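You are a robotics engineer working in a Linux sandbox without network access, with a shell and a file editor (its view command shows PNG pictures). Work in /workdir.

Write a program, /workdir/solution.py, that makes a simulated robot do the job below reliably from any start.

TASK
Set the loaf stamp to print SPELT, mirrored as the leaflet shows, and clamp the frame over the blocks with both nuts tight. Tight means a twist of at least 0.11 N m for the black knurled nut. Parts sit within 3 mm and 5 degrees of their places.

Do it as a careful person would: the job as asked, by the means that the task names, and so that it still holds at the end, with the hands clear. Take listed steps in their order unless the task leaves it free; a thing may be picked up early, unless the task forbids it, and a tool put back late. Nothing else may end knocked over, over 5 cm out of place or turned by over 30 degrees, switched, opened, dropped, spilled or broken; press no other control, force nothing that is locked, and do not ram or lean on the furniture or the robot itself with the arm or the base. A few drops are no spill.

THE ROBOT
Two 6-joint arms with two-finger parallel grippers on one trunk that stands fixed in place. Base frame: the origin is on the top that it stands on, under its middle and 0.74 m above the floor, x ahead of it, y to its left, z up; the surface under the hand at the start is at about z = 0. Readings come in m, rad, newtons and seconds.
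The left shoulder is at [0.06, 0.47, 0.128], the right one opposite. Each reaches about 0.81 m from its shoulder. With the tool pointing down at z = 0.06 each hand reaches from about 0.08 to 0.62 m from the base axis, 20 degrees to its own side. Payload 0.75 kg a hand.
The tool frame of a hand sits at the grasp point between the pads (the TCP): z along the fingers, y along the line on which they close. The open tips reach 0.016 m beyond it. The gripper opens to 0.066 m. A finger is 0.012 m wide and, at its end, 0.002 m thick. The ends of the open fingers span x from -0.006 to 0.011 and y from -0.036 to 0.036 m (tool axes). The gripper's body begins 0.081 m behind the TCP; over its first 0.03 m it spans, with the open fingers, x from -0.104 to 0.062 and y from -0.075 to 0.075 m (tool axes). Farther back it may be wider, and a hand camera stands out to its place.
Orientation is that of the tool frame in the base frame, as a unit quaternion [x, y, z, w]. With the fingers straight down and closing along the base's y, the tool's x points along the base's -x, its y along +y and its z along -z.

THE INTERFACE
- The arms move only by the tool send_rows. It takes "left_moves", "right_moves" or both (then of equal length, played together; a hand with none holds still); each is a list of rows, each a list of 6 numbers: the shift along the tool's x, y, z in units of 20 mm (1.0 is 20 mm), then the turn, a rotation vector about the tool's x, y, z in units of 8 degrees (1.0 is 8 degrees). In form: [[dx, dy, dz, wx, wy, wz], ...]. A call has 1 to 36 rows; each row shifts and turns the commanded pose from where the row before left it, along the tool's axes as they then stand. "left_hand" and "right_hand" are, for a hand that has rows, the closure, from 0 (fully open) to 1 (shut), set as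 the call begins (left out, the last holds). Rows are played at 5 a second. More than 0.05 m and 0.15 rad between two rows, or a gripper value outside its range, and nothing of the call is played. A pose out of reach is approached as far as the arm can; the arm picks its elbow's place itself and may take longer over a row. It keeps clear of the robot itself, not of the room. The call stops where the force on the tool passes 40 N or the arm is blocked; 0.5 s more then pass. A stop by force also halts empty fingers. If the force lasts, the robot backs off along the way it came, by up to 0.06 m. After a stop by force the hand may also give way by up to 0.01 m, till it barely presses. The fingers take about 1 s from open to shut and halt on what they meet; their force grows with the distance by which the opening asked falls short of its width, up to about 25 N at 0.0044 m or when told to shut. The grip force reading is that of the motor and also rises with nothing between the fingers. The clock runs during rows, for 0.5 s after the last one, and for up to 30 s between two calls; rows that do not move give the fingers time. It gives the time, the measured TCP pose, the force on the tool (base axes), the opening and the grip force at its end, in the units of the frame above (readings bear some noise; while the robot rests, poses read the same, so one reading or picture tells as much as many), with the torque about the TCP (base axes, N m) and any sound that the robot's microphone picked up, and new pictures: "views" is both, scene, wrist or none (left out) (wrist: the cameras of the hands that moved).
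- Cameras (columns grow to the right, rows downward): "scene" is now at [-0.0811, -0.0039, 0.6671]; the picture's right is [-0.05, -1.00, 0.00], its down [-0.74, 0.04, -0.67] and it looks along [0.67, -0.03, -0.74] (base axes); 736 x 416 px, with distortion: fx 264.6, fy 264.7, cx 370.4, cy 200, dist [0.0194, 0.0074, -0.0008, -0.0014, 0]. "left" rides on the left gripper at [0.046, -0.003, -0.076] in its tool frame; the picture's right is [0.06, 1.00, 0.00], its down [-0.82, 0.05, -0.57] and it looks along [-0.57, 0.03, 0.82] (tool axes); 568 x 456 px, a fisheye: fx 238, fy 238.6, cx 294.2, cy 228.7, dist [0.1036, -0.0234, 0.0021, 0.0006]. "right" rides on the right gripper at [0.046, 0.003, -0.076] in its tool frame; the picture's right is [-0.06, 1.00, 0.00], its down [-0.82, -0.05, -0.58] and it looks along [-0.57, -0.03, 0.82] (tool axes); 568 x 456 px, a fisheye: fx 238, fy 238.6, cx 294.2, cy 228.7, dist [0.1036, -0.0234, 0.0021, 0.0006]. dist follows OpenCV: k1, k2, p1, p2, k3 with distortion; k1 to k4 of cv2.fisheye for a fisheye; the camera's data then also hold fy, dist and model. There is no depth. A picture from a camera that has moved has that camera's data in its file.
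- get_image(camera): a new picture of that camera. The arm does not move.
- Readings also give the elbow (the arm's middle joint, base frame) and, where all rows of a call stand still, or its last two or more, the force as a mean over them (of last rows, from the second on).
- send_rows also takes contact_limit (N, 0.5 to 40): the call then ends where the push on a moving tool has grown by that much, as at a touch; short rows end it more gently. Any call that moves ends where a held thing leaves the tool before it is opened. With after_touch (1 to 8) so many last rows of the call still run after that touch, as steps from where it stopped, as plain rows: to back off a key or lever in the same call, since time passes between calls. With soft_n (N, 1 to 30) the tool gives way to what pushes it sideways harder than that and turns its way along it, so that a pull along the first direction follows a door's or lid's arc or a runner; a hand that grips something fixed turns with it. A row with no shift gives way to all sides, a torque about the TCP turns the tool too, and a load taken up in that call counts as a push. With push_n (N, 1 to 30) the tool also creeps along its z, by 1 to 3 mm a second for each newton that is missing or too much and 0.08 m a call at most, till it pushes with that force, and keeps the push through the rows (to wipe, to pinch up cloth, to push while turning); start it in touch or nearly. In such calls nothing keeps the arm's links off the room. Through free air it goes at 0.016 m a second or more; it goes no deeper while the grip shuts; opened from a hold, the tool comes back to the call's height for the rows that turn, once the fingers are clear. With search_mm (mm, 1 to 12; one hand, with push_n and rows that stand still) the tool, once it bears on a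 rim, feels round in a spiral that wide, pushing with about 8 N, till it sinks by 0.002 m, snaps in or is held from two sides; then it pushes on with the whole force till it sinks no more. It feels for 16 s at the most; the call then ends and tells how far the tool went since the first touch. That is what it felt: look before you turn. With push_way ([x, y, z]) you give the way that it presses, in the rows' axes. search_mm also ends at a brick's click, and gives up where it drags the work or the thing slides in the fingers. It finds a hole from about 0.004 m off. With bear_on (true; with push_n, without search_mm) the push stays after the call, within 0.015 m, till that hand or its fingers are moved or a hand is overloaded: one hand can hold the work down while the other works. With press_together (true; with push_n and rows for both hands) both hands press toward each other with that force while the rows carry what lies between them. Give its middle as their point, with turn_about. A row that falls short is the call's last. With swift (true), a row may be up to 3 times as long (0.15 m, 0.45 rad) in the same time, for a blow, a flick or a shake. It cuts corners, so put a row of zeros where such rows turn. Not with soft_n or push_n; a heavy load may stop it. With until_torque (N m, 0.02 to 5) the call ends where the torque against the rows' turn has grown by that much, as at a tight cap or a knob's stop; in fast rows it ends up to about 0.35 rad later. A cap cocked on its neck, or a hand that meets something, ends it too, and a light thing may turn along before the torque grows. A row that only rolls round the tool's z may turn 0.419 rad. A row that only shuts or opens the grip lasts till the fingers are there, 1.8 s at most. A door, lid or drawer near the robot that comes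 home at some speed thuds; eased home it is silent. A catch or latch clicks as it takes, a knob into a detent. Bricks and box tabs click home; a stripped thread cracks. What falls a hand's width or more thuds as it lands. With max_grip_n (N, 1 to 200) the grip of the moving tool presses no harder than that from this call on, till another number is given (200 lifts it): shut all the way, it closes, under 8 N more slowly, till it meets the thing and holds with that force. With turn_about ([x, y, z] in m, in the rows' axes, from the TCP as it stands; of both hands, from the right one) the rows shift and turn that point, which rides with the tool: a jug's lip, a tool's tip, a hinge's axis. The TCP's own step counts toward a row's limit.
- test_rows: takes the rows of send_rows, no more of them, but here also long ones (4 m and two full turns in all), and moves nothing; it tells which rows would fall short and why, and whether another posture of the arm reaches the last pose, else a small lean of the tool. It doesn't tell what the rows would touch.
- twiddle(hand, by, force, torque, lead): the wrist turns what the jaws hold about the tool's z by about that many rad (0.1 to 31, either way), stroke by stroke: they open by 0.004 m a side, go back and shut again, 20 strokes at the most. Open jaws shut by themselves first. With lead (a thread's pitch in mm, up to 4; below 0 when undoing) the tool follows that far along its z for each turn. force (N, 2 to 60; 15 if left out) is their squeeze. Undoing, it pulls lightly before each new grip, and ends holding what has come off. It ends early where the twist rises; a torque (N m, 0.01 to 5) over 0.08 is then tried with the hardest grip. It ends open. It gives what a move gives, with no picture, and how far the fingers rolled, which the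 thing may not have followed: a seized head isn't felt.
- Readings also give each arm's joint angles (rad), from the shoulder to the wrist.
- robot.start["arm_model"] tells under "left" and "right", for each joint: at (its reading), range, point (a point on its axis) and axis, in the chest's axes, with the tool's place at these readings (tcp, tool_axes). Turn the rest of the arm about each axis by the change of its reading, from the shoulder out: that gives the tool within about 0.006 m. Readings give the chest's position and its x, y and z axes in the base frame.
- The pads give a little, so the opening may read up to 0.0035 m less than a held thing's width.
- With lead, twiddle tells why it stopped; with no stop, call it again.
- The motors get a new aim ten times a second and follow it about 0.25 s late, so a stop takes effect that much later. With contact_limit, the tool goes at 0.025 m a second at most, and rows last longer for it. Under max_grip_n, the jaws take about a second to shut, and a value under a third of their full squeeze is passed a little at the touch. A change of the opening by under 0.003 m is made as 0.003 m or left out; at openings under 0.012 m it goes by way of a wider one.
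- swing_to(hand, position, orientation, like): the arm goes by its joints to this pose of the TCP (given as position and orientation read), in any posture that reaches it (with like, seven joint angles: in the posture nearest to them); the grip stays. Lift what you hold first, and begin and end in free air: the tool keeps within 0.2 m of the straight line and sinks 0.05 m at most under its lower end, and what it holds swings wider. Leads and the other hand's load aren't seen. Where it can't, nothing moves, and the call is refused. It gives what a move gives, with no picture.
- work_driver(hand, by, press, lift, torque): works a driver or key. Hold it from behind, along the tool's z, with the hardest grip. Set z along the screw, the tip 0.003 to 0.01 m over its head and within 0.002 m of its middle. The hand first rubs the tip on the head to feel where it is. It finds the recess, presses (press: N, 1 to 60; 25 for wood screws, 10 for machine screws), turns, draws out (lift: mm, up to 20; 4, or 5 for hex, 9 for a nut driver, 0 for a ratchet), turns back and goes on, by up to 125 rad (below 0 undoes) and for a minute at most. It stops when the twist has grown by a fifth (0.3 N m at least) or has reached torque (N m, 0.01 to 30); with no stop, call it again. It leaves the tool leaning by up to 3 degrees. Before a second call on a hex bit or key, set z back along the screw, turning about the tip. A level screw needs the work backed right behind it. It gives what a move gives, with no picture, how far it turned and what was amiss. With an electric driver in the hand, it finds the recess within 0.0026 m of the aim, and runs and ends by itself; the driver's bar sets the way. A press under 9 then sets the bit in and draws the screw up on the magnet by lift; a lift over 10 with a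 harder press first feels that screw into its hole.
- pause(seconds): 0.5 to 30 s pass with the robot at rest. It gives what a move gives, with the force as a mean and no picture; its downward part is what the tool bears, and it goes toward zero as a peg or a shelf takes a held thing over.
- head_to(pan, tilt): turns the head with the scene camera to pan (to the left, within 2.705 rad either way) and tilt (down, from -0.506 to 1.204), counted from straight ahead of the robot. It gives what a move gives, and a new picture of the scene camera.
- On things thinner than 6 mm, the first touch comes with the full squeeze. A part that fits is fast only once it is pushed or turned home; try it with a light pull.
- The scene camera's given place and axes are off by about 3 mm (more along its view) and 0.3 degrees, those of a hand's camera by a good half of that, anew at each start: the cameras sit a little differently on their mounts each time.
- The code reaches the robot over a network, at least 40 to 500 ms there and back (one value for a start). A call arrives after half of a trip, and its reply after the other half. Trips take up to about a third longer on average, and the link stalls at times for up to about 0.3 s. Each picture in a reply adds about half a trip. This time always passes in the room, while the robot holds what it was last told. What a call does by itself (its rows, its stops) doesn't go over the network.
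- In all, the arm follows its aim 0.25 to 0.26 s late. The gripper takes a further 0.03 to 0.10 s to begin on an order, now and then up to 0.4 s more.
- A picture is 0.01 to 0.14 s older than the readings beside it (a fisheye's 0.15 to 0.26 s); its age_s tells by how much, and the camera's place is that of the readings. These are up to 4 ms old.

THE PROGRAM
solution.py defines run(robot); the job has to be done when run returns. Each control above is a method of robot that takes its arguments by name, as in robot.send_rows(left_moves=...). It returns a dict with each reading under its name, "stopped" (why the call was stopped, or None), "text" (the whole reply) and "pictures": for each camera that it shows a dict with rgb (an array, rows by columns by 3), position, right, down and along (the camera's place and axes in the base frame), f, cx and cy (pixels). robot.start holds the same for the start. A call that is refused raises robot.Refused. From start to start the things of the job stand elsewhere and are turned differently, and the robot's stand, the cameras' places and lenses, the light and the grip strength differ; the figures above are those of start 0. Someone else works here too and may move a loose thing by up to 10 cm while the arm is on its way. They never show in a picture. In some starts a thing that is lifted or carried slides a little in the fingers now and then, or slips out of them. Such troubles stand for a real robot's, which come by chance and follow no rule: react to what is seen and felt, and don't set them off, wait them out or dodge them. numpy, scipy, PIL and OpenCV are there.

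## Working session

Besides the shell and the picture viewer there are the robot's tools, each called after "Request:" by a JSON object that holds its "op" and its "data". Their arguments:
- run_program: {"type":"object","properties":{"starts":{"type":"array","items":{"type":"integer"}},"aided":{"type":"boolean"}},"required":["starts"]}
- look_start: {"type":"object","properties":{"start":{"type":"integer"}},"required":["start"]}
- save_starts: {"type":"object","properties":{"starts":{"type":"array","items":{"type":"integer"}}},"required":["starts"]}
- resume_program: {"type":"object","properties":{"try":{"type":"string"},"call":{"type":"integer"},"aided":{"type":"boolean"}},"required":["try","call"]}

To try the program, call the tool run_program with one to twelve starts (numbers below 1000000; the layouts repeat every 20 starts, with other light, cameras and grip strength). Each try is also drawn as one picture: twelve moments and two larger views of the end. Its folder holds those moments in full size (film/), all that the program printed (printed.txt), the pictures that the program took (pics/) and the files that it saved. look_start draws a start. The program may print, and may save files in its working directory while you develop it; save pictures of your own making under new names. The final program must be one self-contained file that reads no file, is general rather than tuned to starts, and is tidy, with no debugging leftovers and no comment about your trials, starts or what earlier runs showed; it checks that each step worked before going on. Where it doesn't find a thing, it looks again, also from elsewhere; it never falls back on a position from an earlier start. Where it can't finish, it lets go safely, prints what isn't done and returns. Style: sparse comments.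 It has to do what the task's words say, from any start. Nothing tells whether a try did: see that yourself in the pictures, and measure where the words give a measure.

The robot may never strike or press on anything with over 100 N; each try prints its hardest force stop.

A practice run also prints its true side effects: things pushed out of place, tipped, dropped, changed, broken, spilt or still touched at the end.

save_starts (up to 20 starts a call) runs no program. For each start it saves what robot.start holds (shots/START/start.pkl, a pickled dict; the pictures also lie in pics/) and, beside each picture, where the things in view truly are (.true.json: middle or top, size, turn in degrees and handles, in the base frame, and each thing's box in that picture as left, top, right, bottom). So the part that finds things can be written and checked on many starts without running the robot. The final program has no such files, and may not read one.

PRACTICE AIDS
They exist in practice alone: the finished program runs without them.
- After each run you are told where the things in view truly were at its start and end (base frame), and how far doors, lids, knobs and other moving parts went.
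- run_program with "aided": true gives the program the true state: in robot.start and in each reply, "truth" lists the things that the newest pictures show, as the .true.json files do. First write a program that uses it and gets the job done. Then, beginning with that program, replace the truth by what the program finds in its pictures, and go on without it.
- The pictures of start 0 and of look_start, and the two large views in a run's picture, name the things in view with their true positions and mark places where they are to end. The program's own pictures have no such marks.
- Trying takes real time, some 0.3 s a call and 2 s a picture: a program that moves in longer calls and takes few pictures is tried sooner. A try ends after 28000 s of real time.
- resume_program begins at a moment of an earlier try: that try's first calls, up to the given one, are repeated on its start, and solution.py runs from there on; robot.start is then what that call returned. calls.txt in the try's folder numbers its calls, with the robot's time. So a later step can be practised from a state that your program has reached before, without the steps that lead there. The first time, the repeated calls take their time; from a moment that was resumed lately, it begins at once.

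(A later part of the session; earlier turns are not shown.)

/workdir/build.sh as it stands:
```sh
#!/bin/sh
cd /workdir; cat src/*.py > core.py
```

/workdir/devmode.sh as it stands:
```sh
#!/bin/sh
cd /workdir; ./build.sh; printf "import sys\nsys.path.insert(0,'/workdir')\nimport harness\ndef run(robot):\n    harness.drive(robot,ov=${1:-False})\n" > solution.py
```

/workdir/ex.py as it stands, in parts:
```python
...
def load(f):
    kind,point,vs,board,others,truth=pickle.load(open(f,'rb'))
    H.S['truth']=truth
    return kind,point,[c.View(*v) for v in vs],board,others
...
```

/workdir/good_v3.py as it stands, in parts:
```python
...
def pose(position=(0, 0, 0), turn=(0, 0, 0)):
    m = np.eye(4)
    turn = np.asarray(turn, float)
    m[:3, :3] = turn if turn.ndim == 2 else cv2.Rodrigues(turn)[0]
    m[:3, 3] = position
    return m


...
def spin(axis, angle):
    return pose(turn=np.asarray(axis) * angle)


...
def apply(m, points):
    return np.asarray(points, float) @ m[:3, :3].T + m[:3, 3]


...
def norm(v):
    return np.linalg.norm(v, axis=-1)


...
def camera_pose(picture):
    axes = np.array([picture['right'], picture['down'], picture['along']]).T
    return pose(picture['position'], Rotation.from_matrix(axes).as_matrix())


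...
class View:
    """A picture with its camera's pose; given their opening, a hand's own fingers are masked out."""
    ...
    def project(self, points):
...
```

Request:
{"op": "run_program", "data": {"starts": [70,72,73,74,75,76,77,78,79,80,91,95]}}

```text
start 70: the program ran to its end; ended at 1110 s after 391 calls; force stops 0; side effects: none; picture: runs/046_start70/film.png
truly, at the start (base frame, m): walnut stamp stock middle [0.366, 0.061, 0.038], turned -90.0 degrees; letter-p block middle [0.31, 0.27, 0.031], turned -90.0 degrees; wheat-ear block middle [0.536, 0.296, 0.031], turned -95.0 degrees; letter-t block middle [0.447, 0.338, 0.03], turned 173.0 degrees; letter-l block middle [0.31, -0.13, 0.03], turned -88.0 degrees; wheat-ear block middle [0.31, -0.195, 0.031], turned 88.0 degrees; letter-s block middle [0.474, -0.23, 0.031], turned -175.0 degrees; letter-e block middle [0.498, 0.204, 0.03], turned 73.0 degrees; keeper frame middle [0.485, 0.04, 0.016], turned -90.0 degrees; black knurled nut middle [0.493, -0.294, 0.019], turned 129.0 degrees; black knurled nut middle [0.423, -0.239, 0.019], turned -67.0 degrees; letter-y block middle [0.39, -0.13, 0.031], turned -94.0 degrees; loaf stamp board middle [0.37, 0.07, 0.006], turned -90.0 degrees; letter-o block middle [0.31, 0.335, 0.031], turned -93.0 degrees; loaf stamp leaflet middle [0.645, -0.17, 0.133], turned -90.0 degrees
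truly, at the end (base frame, m): walnut stamp stock middle [0.366, 0.06, 0.038], turned -91.0 degrees; letter-p block middle [0.366, 0.032, 0.053], turned -91.0 degrees; wheat-ear block middle [0.367, 0.144, 0.053], turned -91.0 degrees; letter-t block middle [0.367, 0.116, 0.052], turned -91.0 degrees; letter-l block middle [0.367, 0.088, 0.052], turned -91.0 degrees; wheat-ear block middle [0.365, -0.024, 0.053], turned -91.0 degrees; letter-s block middle [0.365, 0.004, 0.053], turned -91.0 degrees; letter-e block middle [0.366, 0.06, 0.052], turned -91.0 degrees; keeper frame middle [0.366, 0.059, 0.048], turned -91.0 degrees; black knurled nut middle [0.368, 0.176, 0.058], turned 112.0 degrees; black knurled nut middle [0.364, -0.056, 0.058], turned -87.0 degrees; letter-o block middle [0.31, 0.335, 0.031], turned -93.0 degrees; letter-y block middle [0.39, -0.13, 0.031], turned -94.0 degrees; loaf stamp board middle [0.37, 0.07, 0.006], turned -90.0 degrees; napkin middle [0.548, -0.566, 0.026], its own corners [[0.475, -0.494, 0.001], [0.531, -0.617, 0.001], [0.5, -0.658, 0.01], [0.69, -0.5, 0.003]], 23% lying open; dark trug handle middle [0.425, 0.69, 0.008], turned -90.0 degrees
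The stamp is set and clamped.

start 72: the program ran to its end; ended at 1118 s after 365 calls; force stops 0; side effects: none; picture: runs/046_start72/film.png
truly, at the start (base frame, m): walnut stamp stock middle [0.379, 0.1, 0.038], turned 92.0 degrees; letter-p block middle [0.31, 0.27, 0.031], turned -90.0 degrees; wheat-ear block middle [0.464, 0.389, 0.031], turned 38.0 degrees; letter-t block middle [0.511, 0.22, 0.03], turned -1.0 degrees; letter-l block middle [0.306, -0.094, 0.03], turned 0.0 degrees; wheat-ear block middle [0.329, -0.274, 0.031], turned -127.0 degrees; letter-s block middle [0.5, -0.139, 0.031], turned 114.0 degrees; letter-e block middle [0.347, 0.419, 0.03], turned -157.0 degrees; keeper frame middle [0.485, 0.04, 0.016], turned -90.0 degrees; black knurled nut middle [0.436, -0.28, 0.019], turned -91.0 degrees; black knurled nut middle [0.496, -0.263, 0.019], turned -72.0 degrees; letter-y block middle [0.39, -0.13, 0.031], turned -94.0 degrees; loaf stamp board middle [0.37, 0.07, 0.006], turned -90.0 degrees; letter-o block middle [0.31, 0.335, 0.031], turned -93.0 degrees; loaf stamp leaflet middle [0.645, -0.17, 0.133], turned -90.0 degrees
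truly, at the end (base frame, m): walnut stamp stock middle [0.38, 0.097, 0.038], turned 92.0 degrees; letter-p block middle [0.379, 0.125, 0.053], turned 92.0 degrees; wheat-ear block middle [0.377, 0.181, 0.053], turned 92.0 degrees; letter-t block middle [0.383, 0.042, 0.052], turned 92.0 degrees; letter-l block middle [0.381, 0.07, 0.052], turned 92.0 degrees; wheat-ear block middle [0.383, 0.013, 0.053], turned 92.0 degrees; letter-s block middle [0.378, 0.153, 0.053], turned 92.0 degrees; letter-e block middle [0.38, 0.097, 0.052], turned 92.0 degrees; keeper frame middle [0.381, 0.097, 0.048], turned -88.0 degrees; black knurled nut middle [0.384, -0.019, 0.058], turned -107.0 degrees; black knurled nut middle [0.376, 0.213, 0.058], turned -88.0 degrees; letter-o block middle [0.31, 0.335, 0.031], turned -93.0 degrees; letter-y block middle [0.39, -0.13, 0.031], turned -94.0 degrees; loaf stamp board middle [0.37, 0.07, 0.006], turned -90.0 degrees; napkin middle [0.548, -0.566, 0.026], its own corners [[0.475, -0.494, 0.001], [0.531, -0.618, 0.001], [0.5, -0.659, 0.01], [0.69, -0.5, 0.003]], 23% lying open; dark trug handle middle [0.425, 0.69, 0.008], turned -90.0 degrees
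The stamp is set and clamped.

start 73: the program ran to its end; ended at 1108 s after 367 calls; force stops 0; side effects: none; picture: runs/046_start73/film.png
truly, at the start (base frame, m): walnut stamp stock middle [0.365, 0.07, 0.038], turned -90.0 degrees; letter-p block middle [0.323, 0.247, 0.031], turned -121.0 degrees; wheat-ear block middle [0.399, 0.397, 0.031], turned -12.0 degrees; letter-t block middle [0.466, 0.386, 0.03], turned 88.0 degrees; letter-l block middle [0.31, -0.142, 0.03], turned -132.0 degrees; wheat-ear block middle [0.31, -0.195, 0.031], turned 88.0 degrees; letter-s block middle [0.355, -0.271, 0.031], turned -39.0 degrees; letter-e block middle [0.432, 0.333, 0.03], turned -116.0 degrees; keeper frame middle [0.485, 0.04, 0.016], turned -90.0 degrees; black knurled nut middle [0.419, -0.301, 0.019], turned 141.0 degrees; black knurled nut middle [0.463, -0.128, 0.019], turned -60.0 degrees; letter-y block middle [0.39, -0.13, 0.031], turned -94.0 degrees; loaf stamp board middle [0.37, 0.07, 0.006], turned -90.0 degrees; letter-o block middle [0.31, 0.335, 0.031], turned -93.0 degrees; loaf stamp leaflet middle [0.645, -0.17, 0.133], turned -90.0 degrees
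truly, at the end (base frame, m): walnut stamp stock middle [0.366, 0.07, 0.038], turned -90.0 degrees; letter-p block middle [0.366, 0.043, 0.053], turned -90.0 degrees; wheat-ear block middle [0.367, 0.154, 0.053], turned -90.0 degrees; letter-t block middle [0.367, 0.126, 0.052], turned -90.0 degrees; letter-l block middle [0.367, 0.098, 0.052], turned -90.0 degrees; wheat-ear block middle [0.366, -0.013, 0.053], turned -90.0 degrees; letter-s block middle [0.366, 0.015, 0.053], turned -90.0 degrees; letter-e block middle [0.367, 0.071, 0.052], turned -90.0 degrees; keeper frame middle [0.367, 0.07, 0.048], turned -90.0 degrees; black knurled nut middle [0.367, 0.186, 0.058], turned 122.0 degrees; black knurled nut middle [0.366, -0.046, 0.058], turned -80.0 degrees; letter-o block middle [0.31, 0.335, 0.031], turned -93.0 degrees; letter-y block middle [0.39, -0.13, 0.031], turned -94.0 degrees; loaf stamp board middle [0.37, 0.07, 0.006], turned -90.0 degrees; napkin middle [0.548, -0.566, 0.026], its own corners [[0.475, -0.494, 0.001], [0.531, -0.618, 0.001], [0.5, -0.659, 0.01], [0.69, -0.5, 0.003]], 23% lying open; dark trug handle middle [0.425, 0.69, 0.008], turned -90.0 degrees
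the left arm stopped: stopped in row 4 (left hand): the held thing left the tool; the commanded pose is now the measured one
the frame slipped from the fingers
The stamp is set and clamped.

start 74: the program ran to its end; ended at 1220 s after 374 calls; force stops 0; side effects: none; picture: runs/046_start74/film.png
truly, at the start (base frame, m): walnut stamp stock middle [0.33, 0.156, 0.038], turned 96.0 degrees; letter-p block middle [0.31, 0.37, 0.031], turned -90.0 degrees; wheat-ear block middle [0.435, 0.378, 0.031], turned -38.0 degrees; letter-t block middle [0.456, 0.308, 0.03], turned -16.0 degrees; letter-l block middle [0.31, -0.03, 0.03], turned -88.0 degrees; wheat-ear block middle [0.31, -0.095, 0.031], turned 88.0 degrees; letter-s block middle [0.41, -0.155, 0.031], turned -101.0 degrees; letter-e block middle [0.508, 0.357, 0.03], turned 98.0 degrees; keeper frame middle [0.485, 0.14, 0.016], turned -90.0 degrees; black knurled nut middle [0.493, -0.167, 0.019], turned 165.0 degrees; black knurled nut middle [0.474, -0.064, 0.019], turned -67.0 degrees; letter-y block middle [0.39, -0.03, 0.031], turned -94.0 degrees; loaf stamp leaflet middle [0.645, -0.07, 0.133], turned -90.0 degrees; loaf stamp board middle [0.37, 0.17, 0.006], turned -90.0 degrees; letter-o block middle [0.31, 0.435, 0.031], turned -93.0 degrees
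truly, at the end (base frame, m): walnut stamp stock middle [0.331, 0.156, 0.038], turned 96.0 degrees; letter-p block middle [0.328, 0.184, 0.053], turned 95.0 degrees; wheat-ear block middle [0.323, 0.239, 0.053], turned 96.0 degrees; letter-t block middle [0.337, 0.099, 0.052], turned 95.0 degrees; letter-l block middle [0.334, 0.128, 0.052], turned 96.0 degrees; wheat-ear block middle [0.339, 0.072, 0.053], turned 96.0 degrees; letter-s block middle [0.326, 0.211, 0.053], turned -85.0 degrees; letter-e block middle [0.331, 0.155, 0.052], turned 96.0 degrees; keeper frame middle [0.332, 0.156, 0.048], turned -84.0 degrees; black knurled nut middle [0.342, 0.04, 0.058], turned 154.0 degrees; black knurled nut middle [0.32, 0.271, 0.058], turned -80.0 degrees; letter-o block middle [0.31, 0.435, 0.031], turned -93.0 degrees; loaf stamp board middle [0.37, 0.17, 0.006], turned -90.0 degrees; napkin middle [0.548, -0.466, 0.026], its own corners [[0.475, -0.394, 0.001], [0.531, -0.517, 0.001], [0.5, -0.558, 0.01], [0.69, -0.4, 0.003]], 23% lying open; letter-y block middle [0.39, -0.03, 0.031], turned -94.0 degrees
The stamp is set and clamped.

start 75: the program ran to its end; ended at 1223 s after 381 calls; force stops 0; side effects: none; picture: runs/046_start75/film.png
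truly, at the start (base frame, m): walnut stamp stock middle [0.365, -0.03, 0.038], turned -90.0 degrees; letter-p block middle [0.31, 0.17, 0.031], turned -90.0 degrees; wheat-ear block middle [0.489, 0.28, 0.031], turned 61.0 degrees; letter-t block middle [0.421, 0.201, 0.03], turned 67.0 degrees; letter-l block middle [0.31, -0.23, 0.03], turned -88.0 degrees; wheat-ear block middle [0.31, -0.295, 0.031], turned 88.0 degrees; letter-s block middle [0.371, -0.365, 0.031], turned -111.0 degrees; letter-e block middle [0.569, 0.217, 0.012], turned -152.0 degrees; keeper frame middle [0.485, -0.06, 0.016], turned -90.0 degrees; black knurled nut middle [0.391, -0.275, 0.019], turned -3.0 degrees; black knurled nut middle [0.454, -0.339, 0.019], turned 163.0 degrees; letter-y block middle [0.39, -0.23, 0.031], turned -94.0 degrees; loaf stamp leaflet middle [0.645, -0.27, 0.133], turned -90.0 degrees; loaf stamp board middle [0.37, -0.03, 0.006], turned -90.0 degrees; letter-o block middle [0.31, 0.235, 0.031], turned -93.0 degrees; napkin middle [0.548, -0.666, 0.026], its own corners [[0.475, -0.594, 0.001], [0.531, -0.718, 0.001], [0.5, -0.759, 0.01], [0.69, -0.6, 0.003]], 23% lying open
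truly, at the end (base frame, m): walnut stamp stock middle [0.365, -0.028, 0.038], turned -90.0 degrees; letter-p block middle [0.365, -0.056, 0.053], turned -90.0 degrees; wheat-ear block middle [0.365, 0.055, 0.053], turned -90.0 degrees; letter-t block middle [0.366, 0.027, 0.052], turned -90.0 degrees; letter-l block middle [0.365, 0.0, 0.052], turned -90.0 degrees; wheat-ear block middle [0.365, -0.112, 0.053], turned -90.0 degrees; letter-s block middle [0.365, -0.084, 0.053], turned -90.0 degrees; letter-e block middle [0.365, -0.028, 0.052], turned -90.0 degrees; keeper frame middle [0.366, -0.028, 0.048], turned -90.0 degrees; black knurled nut middle [0.365, -0.144, 0.058], turned -21.0 degrees; black knurled nut middle [0.365, 0.088, 0.058], turned 146.0 degrees; letter-o block middle [0.31, 0.235, 0.031], turned -93.0 degrees; letter-y block middle [0.39, -0.23, 0.031], turned -94.0 degrees; dark trug handle middle [0.425, 0.59, 0.008], turned -90.0 degrees; loaf stamp board middle [0.37, -0.03, 0.006], turned -90.0 degrees; loaf stamp leaflet middle [0.645, -0.27, 0.133], turned -90.0 degrees
The stamp is set and clamped.

start 76: the program ran to its end; ended at 1251 s after 402 calls; force stops 0; side effects: none; picture: runs/046_start76/film.png
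truly, at the start (base frame, m): walnut stamp stock middle [0.365, 0.12, 0.038], turned -90.0 degrees; letter-p block middle [0.31, 0.32, 0.031], turned -90.0 degrees; wheat-ear block middle [0.521, 0.404, 0.031], turned 136.0 degrees; letter-t block middle [0.392, 0.418, 0.03], turned 50.0 degrees; letter-l block middle [0.327, -0.05, 0.03], turned -91.0 degrees; wheat-ear block middle [0.31, -0.145, 0.031], turned 88.0 degrees; letter-s block middle [0.366, -0.244, 0.031], turned 17.0 degrees; letter-e block middle [0.491, 0.279, 0.03], turned 16.0 degrees; keeper frame middle [0.485, 0.09, 0.016], turned -90.0 degrees; black knurled nut middle [0.509, -0.141, 0.019], turned 37.0 degrees; black knurled nut middle [0.451, -0.173, 0.019], turned -62.0 degrees; letter-y block middle [0.39, -0.08, 0.031], turned -94.0 degrees; loaf stamp board middle [0.37, 0.12, 0.006], turned -90.0 degrees; letter-o block middle [0.31, 0.385, 0.031], turned -93.0 degrees; loaf stamp leaflet middle [0.645, -0.12, 0.133], turned -90.0 degrees
truly, at the end (base frame, m): walnut stamp stock middle [0.366, 0.121, 0.038], turned -90.0 degrees; letter-p block middle [0.365, 0.093, 0.053], turned -91.0 degrees; wheat-ear block middle [0.366, 0.205, 0.053], turned -90.0 degrees; letter-t block middle [0.366, 0.177, 0.052], turned -91.0 degrees; letter-l block middle [0.366, 0.149, 0.052], turned -90.0 degrees; wheat-ear block middle [0.364, 0.038, 0.053], turned -90.0 degrees; letter-s block middle [0.365, 0.065, 0.053], turned 90.0 degrees; letter-e block middle [0.366, 0.121, 0.052], turned -91.0 degrees; keeper frame middle [0.366, 0.122, 0.048], turned -90.0 degrees; black knurled nut middle [0.366, 0.237, 0.058], turned 21.0 degrees; black knurled nut middle [0.365, 0.005, 0.058],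 turned -94.0 degrees; letter-o block middle [0.31, 0.385, 0.031], turned -93.0 degrees; loaf stamp board middle [0.37, 0.12, 0.006], turned -90.0 degrees; letter-y block middle [0.39, -0.08, 0.031], turned -94.0 degrees; napkin middle [0.548, -0.516, 0.026], its own corners [[0.475, -0.444, 0.001], [0.531, -0.568, 0.001], [0.5, -0.609, 0.01], [0.69, -0.45, 0.003]], 23% lying open; dark trug handle middle [0.425, 0.74, 0.008], turned -90.0 degrees
the block is not where it was
the fingers missed the nut
The stamp is set and clamped.

start 77: the program ran to its end; ended at 1112 s after 386 calls; force stops 0; side effects: none; picture: runs/046_start77/film.png
truly, at the start (base frame, m): walnut stamp stock middle [0.365, 0.07, 0.038], turned -90.0 degrees; letter-p block middle [0.31, 0.27, 0.031], turned -90.0 degrees; wheat-ear block middle [0.536, 0.253, 0.031], turned 117.0 degrees; letter-t block middle [0.37, 0.267, 0.03], turned 83.0 degrees; letter-l block middle [0.31, -0.13, 0.03], turned -88.0 degrees; wheat-ear block middle [0.307, -0.256, 0.031], turned -143.0 degrees; letter-s block middle [0.458, -0.132, 0.031], turned -162.0 degrees; letter-e block middle [0.45, 0.3, 0.03], turned 125.0 degrees; keeper frame middle [0.485, 0.04, 0.016], turned -90.0 degrees; black knurled nut middle [0.414, -0.246, 0.019], turned 53.0 degrees; black knurled nut middle [0.509, -0.178, 0.019], turned 148.0 degrees; letter-y block middle [0.39, -0.13, 0.031], turned -94.0 degrees; loaf stamp board middle [0.37, 0.07, 0.006], turned -90.0 degrees; letter-o block middle [0.31, 0.335, 0.031], turned -93.0 degrees; loaf stamp leaflet middle [0.645, -0.17, 0.133], turned -90.0 degrees
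truly, at the end (base frame, m): walnut stamp stock middle [0.367, 0.07, 0.038], turned -91.0 degrees; letter-p block middle [0.366, 0.042, 0.053], turned -91.0 degrees; wheat-ear block middle [0.367, 0.154, 0.053], turned -91.0 degrees; letter-t block middle [0.367, 0.126, 0.052], turned -91.0 degrees; letter-l block middle [0.367, 0.098, 0.052], turned -91.0 degrees; wheat-ear block middle [0.366, -0.013, 0.053], turned -91.0 degrees; letter-s block middle [0.366, 0.014, 0.053], turned -91.0 degrees; letter-e block middle [0.367, 0.07, 0.052], turned -90.0 degrees; keeper frame middle [0.367, 0.07, 0.048], turned -91.0 degrees; black knurled nut middle [0.368, 0.186, 0.058], turned 34.0 degrees; black knurled nut middle [0.366, -0.046, 0.058], turned 97.0 degrees; letter-o block middle [0.31, 0.335, 0.031], turned -93.0 degrees; letter-y block middle [0.39, -0.13, 0.031], turned -94.0 degrees; loaf stamp board middle [0.37, 0.07, 0.006], turned -90.0 degrees; napkin middle [0.548, -0.566, 0.026], its own corners [[0.475, -0.494, 0.001], [0.531, -0.617, 0.001], [0.5, -0.658, 0.01], [0.69, -0.5, 0.003]], 23% lying open; dark trug handle middle [0.425, 0.69, 0.008], turned -90.0 degrees
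the nut is not where it was
The stamp is set and clamped.

start 78: the program ran to its end; ended at 1135 s after 372 calls; force stops 0; side effects: none; picture: runs/046_start78/film.png
truly, at the start (base frame, m): walnut stamp stock middle [0.348, 0.153, 0.038], turned 92.0 degrees; letter-p block middle [0.31, 0.32, 0.031], turned -90.0 degrees; wheat-ear block middle [0.443, 0.371, 0.031], turned 20.0 degrees; letter-t block middle [0.481, 0.434, 0.03], turned -19.0 degrees; letter-l block middle [0.31, -0.08, 0.03], turned -88.0 degrees; wheat-ear block middle [0.324, -0.147, 0.031], turned 94.0 degrees; letter-s block middle [0.434, -0.251, 0.031], turned -168.0 degrees; letter-e block middle [0.506, 0.303, 0.03], turned 139.0 degrees; keeper frame middle [0.485, 0.09, 0.016], turned -90.0 degrees; black knurled nut middle [0.477, -0.134, 0.019], turned -163.0 degrees; black knurled nut middle [0.365, -0.021, 0.019], turned -122.0 degrees; letter-y block middle [0.39, -0.08, 0.031], turned -94.0 degrees; loaf stamp board middle [0.37, 0.12, 0.006], turned -90.0 degrees; letter-o block middle [0.31, 0.385, 0.031], turned -93.0 degrees; loaf stamp leaflet middle [0.645, -0.12, 0.133], turned -90.0 degrees
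truly, at the end (base frame, m): walnut stamp stock middle [0.348, 0.154, 0.038], turned 91.0 degrees; letter-p block middle [0.348, 0.182, 0.053], turned 91.0 degrees; wheat-ear block middle [0.346, 0.238, 0.053], turned 91.0 degrees; letter-t block middle [0.35, 0.098, 0.052], turned 91.0 degrees; letter-l block middle [0.349, 0.126, 0.052], turned 91.0 degrees; wheat-ear block middle [0.351, 0.07, 0.053], turned 91.0 degrees; letter-s block middle [0.347, 0.21, 0.053], turned 91.0 degrees; letter-e block middle [0.349, 0.154, 0.052], turned 91.0 degrees; keeper frame middle [0.348, 0.155, 0.048], turned -88.0 degrees; black knurled nut middle [0.351, 0.038, 0.058], turned -179.0 degrees; black knurled nut middle [0.346, 0.27, 0.058], turned -137.0 degrees; letter-o block middle [0.31, 0.385, 0.031], turned -93.0 degrees; loaf stamp board middle [0.37, 0.12, 0.006], turned -90.0 degrees; letter-y block middle [0.39, -0.08, 0.031], turned -94.0 degrees; napkin middle [0.548, -0.516, 0.026], its own corners [[0.475, -0.444, 0.001], [0.531, -0.567, 0.001], [0.5, -0.608, 0.01], [0.69, -0.45, 0.003]], 23% lying open; dark trug handle middle [0.425, 0.74, 0.008], turned -90.0 degrees
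The stamp is set and clamped.

start 79: the program ran to its end; ended at 1204 s after 367 calls; force stops 0; side effects: none; picture: runs/046_start79/film.png
truly, at the start (base frame, m): walnut stamp stock middle [0.365, 0.07, 0.038], turned -90.0 degrees; letter-p block middle [0.326, 0.257, 0.031], turned -163.0 degrees; wheat-ear block middle [0.475, 0.372, 0.031], turned 166.0 degrees; letter-t block middle [0.397, 0.278, 0.03], turned -113.0 degrees; letter-l block middle [0.317, -0.108, 0.03], turned 65.0 degrees; wheat-ear block middle [0.321, -0.198, 0.031], turned 104.0 degrees; letter-s block middle [0.503, -0.151, 0.031], turned -94.0 degrees; letter-e block middle [0.38, 0.365, 0.03], turned -4.0 degrees; keeper frame middle [0.485, 0.04, 0.016], turned -90.0 degrees; black knurled nut middle [0.475, -0.207, 0.019], turned 166.0 degrees; black knurled nut middle [0.401, -0.299, 0.019], turned -66.0 degrees; loaf stamp board middle [0.37, 0.07, 0.006], turned -90.0 degrees; letter-y block middle [0.39, -0.13, 0.031], turned -94.0 degrees; letter-o block middle [0.31, 0.335, 0.031], turned -93.0 degrees; loaf stamp leaflet middle [0.645, -0.17, 0.133], turned -90.0 degrees
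truly, at the end (base frame, m): walnut stamp stock middle [0.364, 0.07, 0.038], turned -90.0 degrees; letter-p block middle [0.364, 0.043, 0.053], turned -90.0 degrees; wheat-ear block middle [0.364, 0.154, 0.053], turned -90.0 degrees; letter-t block middle [0.364, 0.126, 0.052], turned -90.0 degrees; letter-l block middle [0.364, 0.098, 0.052], turned -90.0 degrees; wheat-ear block middle [0.364, -0.013, 0.053], turned -90.0 degrees; letter-s block middle [0.364, 0.014, 0.053], turned -90.0 degrees; letter-e block middle [0.364, 0.07, 0.052], turned -90.0 degrees; keeper frame middle [0.364, 0.069, 0.048], turned -90.0 degrees; black knurled nut middle [0.364, -0.046, 0.058], turned 151.0 degrees; black knurled nut middle [0.364, 0.186, 0.058], turned -95.0 degrees; letter-o block middle [0.31, 0.335, 0.031], turned -93.0 degrees; letter-y block middle [0.39, -0.13, 0.031], turned -94.0 degrees; loaf stamp board middle [0.37, 0.07, 0.006], turned -90.0 degrees; napkin middle [0.548, -0.566, 0.026], its own corners [[0.475, -0.494, 0.001], [0.531, -0.617, 0.001], [0.5, -0.658, 0.01], [0.69, -0.5, 0.003]], 23% lying open; dark trug handle middle [0.425, 0.69, 0.008], turned -90.0 degrees
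the left arm stopped: stopped in row 4 (left hand): the held thing left the tool; the commanded pose is now the measured one
the frame slipped from the fingers
The stamp is set and clamped.

start 80: the program ran to its end; ended at 1167 s after 376 calls; force stops 0; side effects: none; picture: runs/046_start80/film.png
truly, at the start (base frame, m): walnut stamp stock middle [0.365, 0.07, 0.038], turned -90.0 degrees; letter-p block middle [0.324, 0.268, 0.031], turned 93.0 degrees; wheat-ear block middle [0.557, 0.279, 0.025], turned 88.0 degrees; letter-t block middle [0.524, 0.333, 0.03], turned 144.0 degrees; letter-l block middle [0.31, -0.13, 0.03], turned -88.0 degrees; wheat-ear block middle [0.31, -0.195, 0.031], turned 88.0 degrees; letter-s block middle [0.422, -0.228, 0.031], turned 9.0 degrees; letter-e block middle [0.444, 0.222, 0.03], turned 93.0 degrees; keeper frame middle [0.504, 0.057, 0.016], turned -91.0 degrees; black knurled nut middle [0.344, -0.273, 0.019], turned -132.0 degrees; black knurled nut middle [0.449, -0.152, 0.019], turned 109.0 degrees; letter-y block middle [0.39, -0.13, 0.031], turned -94.0 degrees; loaf stamp board middle [0.37, 0.07, 0.006], turned -90.0 degrees; letter-o block middle [0.31, 0.335, 0.031], turned -93.0 degrees; loaf stamp leaflet middle [0.645, -0.17, 0.133], turned -90.0 degrees
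truly, at the end (base frame, m): walnut stamp stock middle [0.366, 0.07, 0.038], turned -90.0 degrees; letter-p block middle [0.366, 0.041, 0.053], turned -90.0 degrees; wheat-ear block middle [0.366, 0.153, 0.053], turned -90.0 degrees; letter-t block middle [0.366, 0.126, 0.052], turned -90.0 degrees; letter-l block middle [0.366, 0.097, 0.052], turned -90.0 degrees; wheat-ear block middle [0.366, -0.014, 0.053], turned -90.0 degrees; letter-s block middle [0.366, 0.014, 0.053], turned 90.0 degrees; letter-e block middle [0.366, 0.07, 0.052], turned -90.0 degrees; keeper frame middle [0.366, 0.069, 0.048], turned -90.0 degrees; black knurled nut middle [0.365, 0.186, 0.058], turned -152.0 degrees; black knurled nut middle [0.366, -0.046, 0.058], turned 93.0 degrees; letter-o block middle [0.31, 0.335, 0.031], turned -93.0 degrees; letter-y block middle [0.39, -0.13, 0.031], turned -94.0 degrees; loaf stamp board middle [0.37, 0.07, 0.006], turned -90.0 degrees; napkin middle [0.548, -0.566, 0.026], its own corners [[0.475, -0.494, 0.001], [0.531, -0.617, 0.001], [0.5, -0.658, 0.01], [0.69, -0.5, 0.003]], 23% lying open; dark trug handle middle [0.425, 0.69, 0.008], turned -90.0 degrees
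the block is not where it was
The stamp is set and clamped.

start 91: the program ran to its end; ended at 1462 s after 414 calls; force stops 0; side effects: none; picture: runs/046_start91/film.png
truly, at the start (base frame, m): walnut stamp stock middle [0.365, 0.07, 0.038], turned -90.0 degrees; letter-p block middle [0.31, 0.27, 0.031], turned -90.0 degrees; wheat-ear block middle [0.379, 0.397, 0.031], turned 178.0 degrees; letter-t block middle [0.58, 0.231, 0.017], turned -98.0 degrees; letter-l block middle [0.327, -0.284, 0.03], turned 39.0 degrees; wheat-ear block middle [0.325, -0.113, 0.031], turned 39.0 degrees; letter-s block middle [0.362, -0.168, 0.031], turned 90.0 degrees; letter-e block middle [0.464, 0.388, 0.03], turned -46.0 degrees; keeper frame middle [0.485, 0.04, 0.016], turned -90.0 degrees; black knurled nut middle [0.47, -0.271, 0.019], turned 93.0 degrees; black knurled nut middle [0.441, -0.196, 0.019], turned -11.0 degrees; loaf stamp board middle [0.37, 0.07, 0.006], turned -90.0 degrees; letter-y block middle [0.39, -0.13, 0.031], turned -94.0 degrees; letter-o block middle [0.31, 0.335, 0.031], turned -93.0 degrees; loaf stamp leaflet middle [0.645, -0.17, 0.133], turned -90.0 degrees
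truly, at the end (base frame, m): walnut stamp stock middle [0.366, 0.071, 0.038], turned -90.0 degrees; letter-p block middle [0.367, 0.043, 0.053], turned -90.0 degrees; wheat-ear block middle [0.367, 0.155, 0.053], turned -90.0 degrees; letter-t block middle [0.367, 0.127, 0.052], turned -90.0 degrees; letter-l block middle [0.367, 0.098, 0.052], turned -90.0 degrees; wheat-ear block middle [0.366, -0.013, 0.053], turned -90.0 degrees; letter-s block middle [0.367, 0.015, 0.053], turned 90.0 degrees; letter-e block middle [0.367, 0.071, 0.052], turned -90.0 degrees; keeper frame middle [0.367, 0.07, 0.048], turned -90.0 degrees; black knurled nut middle [0.367, 0.187, 0.058], turned 76.0 degrees; black knurled nut middle [0.366, -0.045, 0.058], turned -30.0 degrees; letter-o block middle [0.31, 0.335, 0.031], turned -93.0 degrees; letter-y block middle [0.39, -0.13, 0.031], turned -94.0 degrees; loaf stamp board middle [0.37, 0.07, 0.006], turned -90.0 degrees; napkin middle [0.548, -0.566, 0.026], its own corners [[0.475, -0.494, 0.001], [0.531, -0.617, 0.001], [0.5, -0.658, 0.01], [0.69, -0.5, 0.003]], 23% lying open; dark trug handle middle [0.425, 0.69, 0.008], turned -90.0 degrees
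the block is not where it was
the block is not where it was
The stamp is set and clamped.

start 95: the program ran to its end; ended at 1254 s after 376 calls; force stops 0; side effects: none; picture: runs/046_start95/film.png
truly, at the start (base frame, m): walnut stamp stock middle [0.365, -0.03, 0.038], turned -90.0 degrees; letter-p block middle [0.31, 0.17, 0.031], turned -90.0 degrees; wheat-ear block middle [0.489, 0.28, 0.031], turned 61.0 degrees; letter-t block middle [0.421, 0.201, 0.03], turned 67.0 degrees; letter-l block middle [0.31, -0.23, 0.03], turned -88.0 degrees; wheat-ear block middle [0.31, -0.295, 0.031], turned 88.0 degrees; letter-s block middle [0.371, -0.365, 0.031], turned -111.0 degrees; letter-e block middle [0.569, 0.217, 0.012], turned -152.0 degrees; keeper frame middle [0.485, -0.06, 0.016], turned -90.0 degrees; black knurled nut middle [0.391, -0.275, 0.019], turned -3.0 degrees; black knurled nut middle [0.454, -0.339, 0.019], turned 163.0 degrees; letter-y block middle [0.39, -0.23, 0.031], turned -94.0 degrees; letter-o block middle [0.31, 0.235, 0.031], turned -93.0 degrees; loaf stamp board middle [0.37, -0.03, 0.006], turned -90.0 degrees; loaf stamp leaflet middle [0.645, -0.27, 0.133], turned -90.0 degrees
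truly, at the end (base frame, m): walnut stamp stock middle [0.366, -0.028, 0.038], turned -90.0 degrees; letter-p block middle [0.366, -0.056, 0.053], turned -90.0 degrees; wheat-ear block middle [0.366, 0.055, 0.053], turned -90.0 degrees; letter-t block middle [0.366, 0.027, 0.052], turned -90.0 degrees; letter-l block middle [0.366, 0.0, 0.052], turned -90.0 degrees; wheat-ear block middle [0.365, -0.112, 0.053], turned -90.0 degrees; letter-s block middle [0.365, -0.084, 0.053], turned -90.0 degrees; letter-e block middle [0.366, -0.028, 0.052], turned -90.0 degrees; keeper frame middle [0.366, -0.029, 0.048], turned -90.0 degrees; black knurled nut middle [0.365, -0.144, 0.058], turned -36.0 degrees; black knurled nut middle [0.366, 0.088, 0.058], turned 147.0 degrees; letter-o block middle [0.31, 0.235, 0.031], turned -93.0 degrees; letter-y block middle [0.39, -0.23, 0.031], turned -94.0 degrees; dark trug handle middle [0.425, 0.59, 0.008], turned -90.0 degrees; loaf stamp board middle [0.37, -0.03, 0.006], turned -90.0 degrees; loaf stamp leaflet middle [0.645, -0.27, 0.133], turned -90.0 degrees
The stamp is set and clamped.
```

View /workdir/runs/046_start73/film.png

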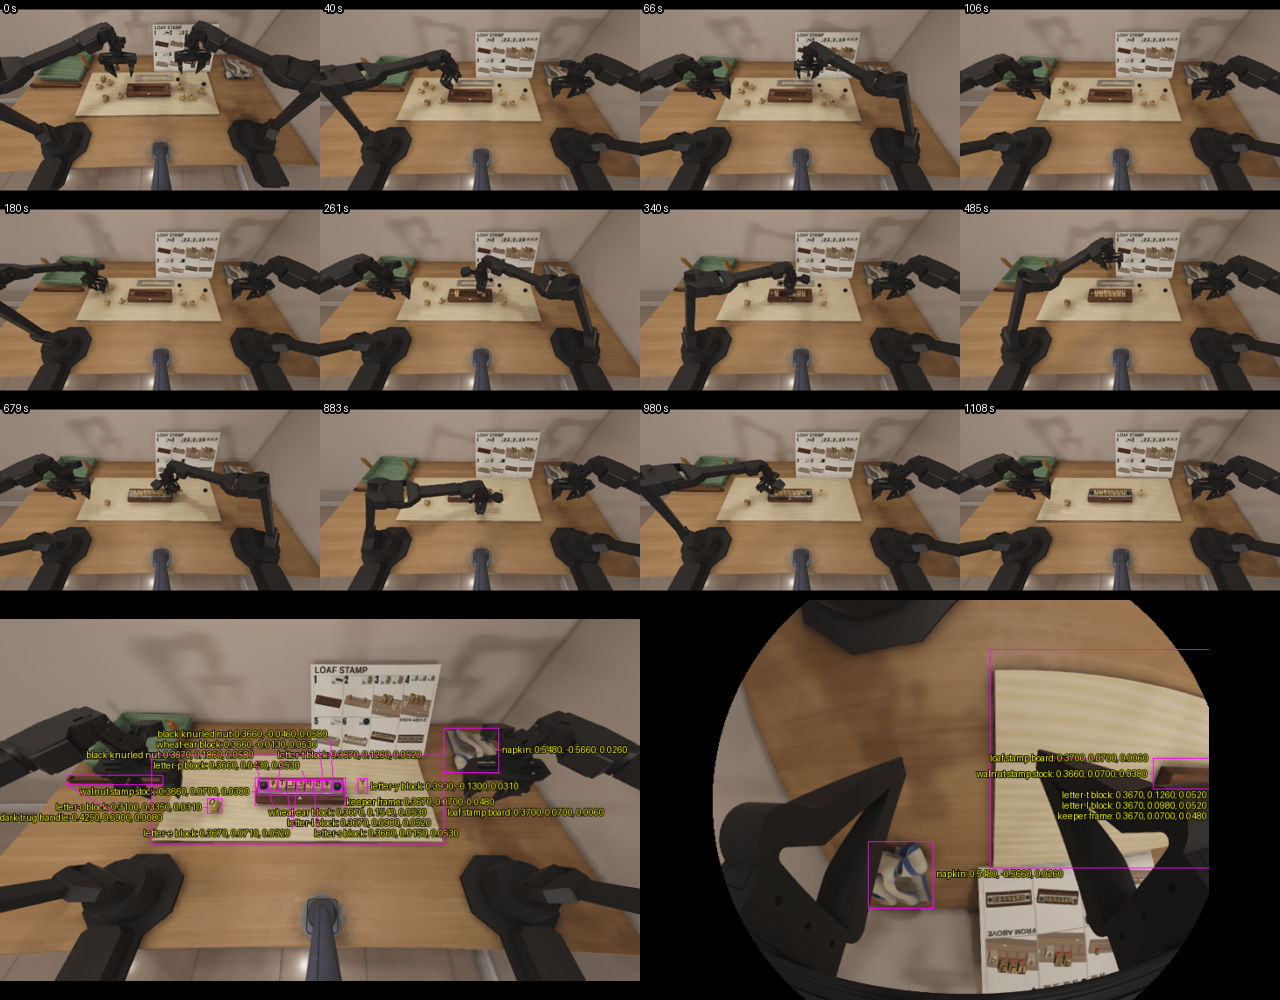

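```bash
cd /workdir && ls runs/046_start73 runs/046_start73/pics | head -30; cat runs/046_start73/printed.txt
```

```text
runs/046_start73:
calls.txt
film
film.png
pics
printed.txt
solution.py

runs/046_start73/pics:
000_left.json
000_left.png
000_right.json
000_right.png
000_scene.json
000_scene.png
007_scene.json
007_scene.png
008_left.json
008_left.png
010_left.json
010_left.png
011_left.json
011_left.png
013_left.json
013_left.png
014_left.json
014_left.png
016_left.json
016_left.png
018_left.json
the left arm stopped: stopped in row 4 (left hand): the held thing left the tool; the commanded pose is now the measured one
the frame slipped from the fingers
The stamp is set and clamped.
```

```bash
cd /workdir; ls pics | head -60; ls runs/046_start73/pics/*.png | tail -3
```

```text
a.png
b.png
l0.png
r0.png
scenes.png
runs/046_start73/pics/330_left.png
runs/046_start73/pics/336_left.png
runs/046_start73/pics/418_left.png
```

```bash
cd /workdir && cat > t6.py <<'E'
import json,glob,cv2,numpy as np,core as c
best=[]
target=np.array([.645,-.17-.15,.07])
for f in glob.glob('runs/046_start7[0379]/pics/*_*.json'):
    if 'true' in f or 'scene' in f: continue
    p=json.load(open(f)); d=target-p['position']; n=np.linalg.norm(d)
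    if d@p['along']/n>.72: best.append((n,f))
best.sort(); print(best[:4])
ims=[]
for n,f in best[:2]:
    p=json.load(open(f)); p['rgb']=cv2.imread(f[:-4]+'png'); v=c.View(p,c.camera_pose(p))
    m=c.pose((.645-.07,-.17,0))@c.spin(c.EZ,-np.pi/2)@c.spin(c.EX,-28*c.DEG)
    x,z=np.meshgrid(np.arange(-.05,.24,.0004),np.arange(.2,-.02,-.0004))
    ims.append(cv2.remap(p['rgb'],np.float32(v.project(c.apply(m,np.stack([x,0*x,z],-1)))),None,cv2.INTER_CUBIC))
last=cv2.rotate(cv2.imread('runs/046_start73/pics/418_left.png'),cv2.ROTATE_180)
top=np.hstack(ims); last=cv2.resize(last,None,fx=1.6,fy=1.6)
out=np.zeros((top.shape[0]+last.shape[0],top.shape[1],3),np.uint8); out[:top.shape[0]]=top; out[top.shape[0]:,:last.shape[1]]=last
cv2.imwrite('/tmp/check.png',out)
E
python3 t6.py
```

```text
[(np.float64(0.25959512707290944), 'runs/046_start73/pics/035_right.json'), (np.float64(0.26020332434463633), 'runs/046_start77/pics/034_right.json'), (np.float64(0.2611141704312503), 'runs/046_start70/pics/035_right.json'), (np.float64(0.26113576928486837), 'runs/046_start79/pics/035_right.json')]
```

View /tmp/check.png

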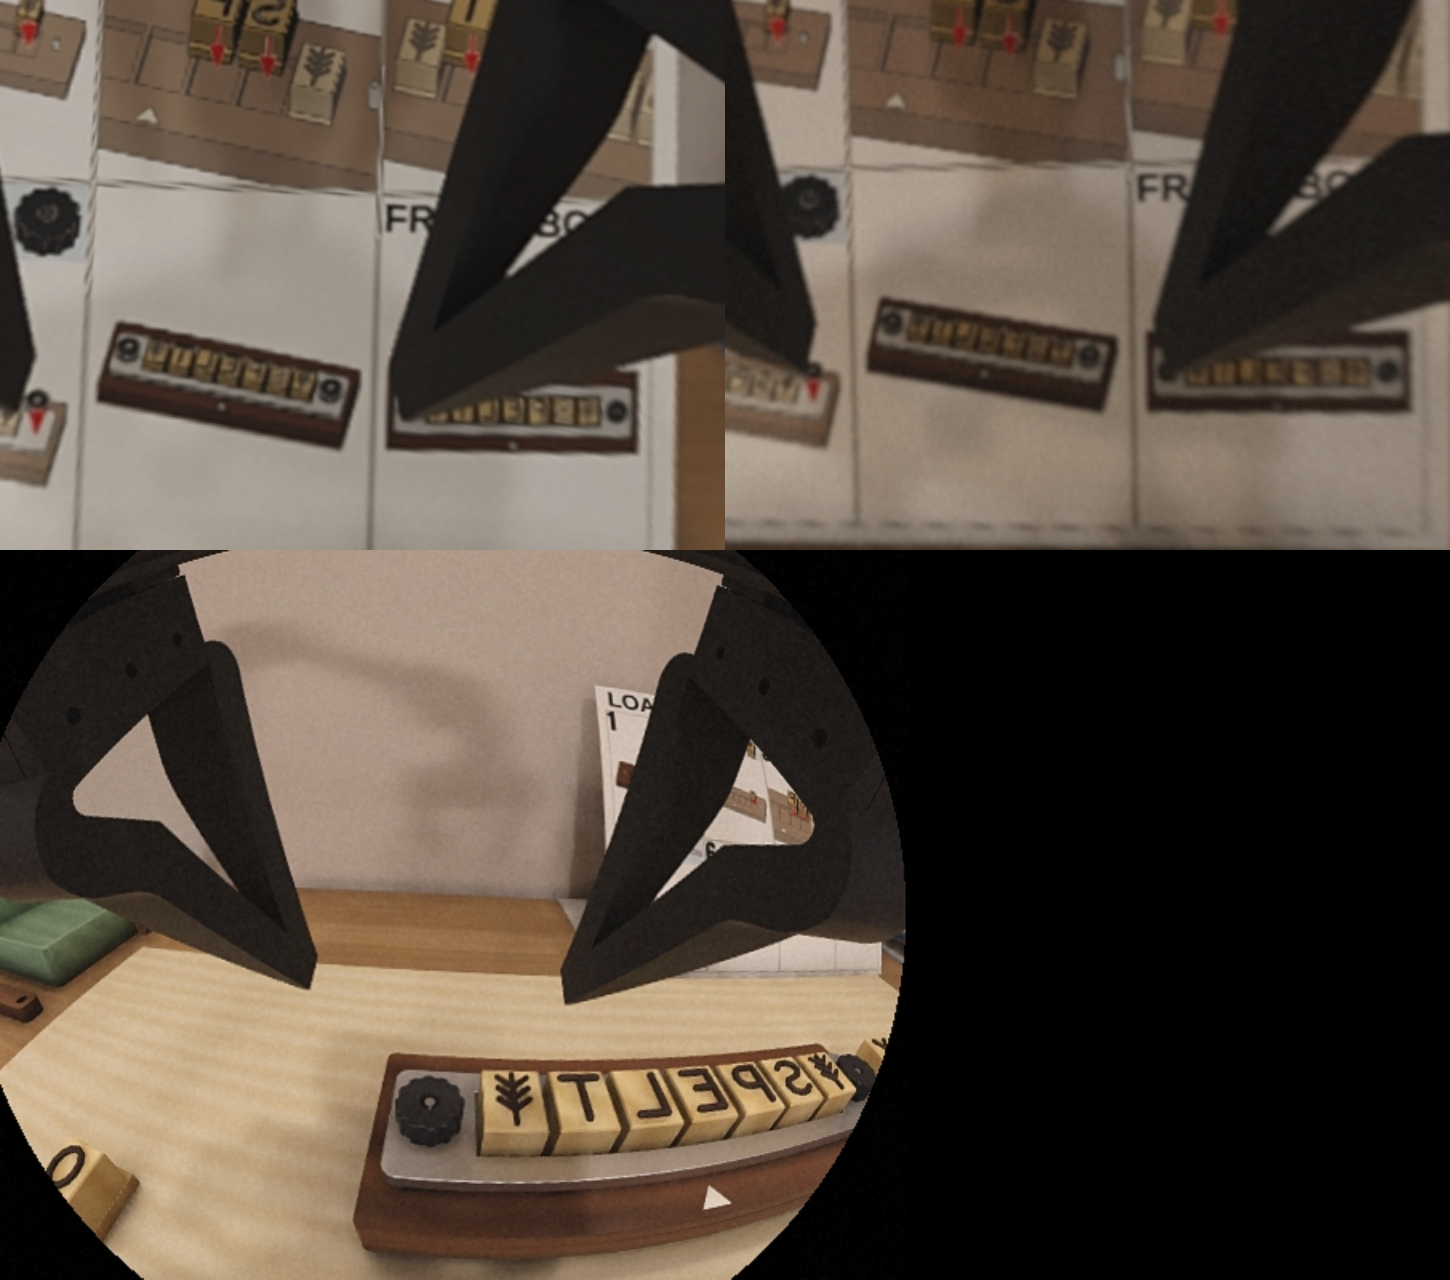

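```bash
cd /workdir && ./devmode.sh
```

```text
(no output)
```

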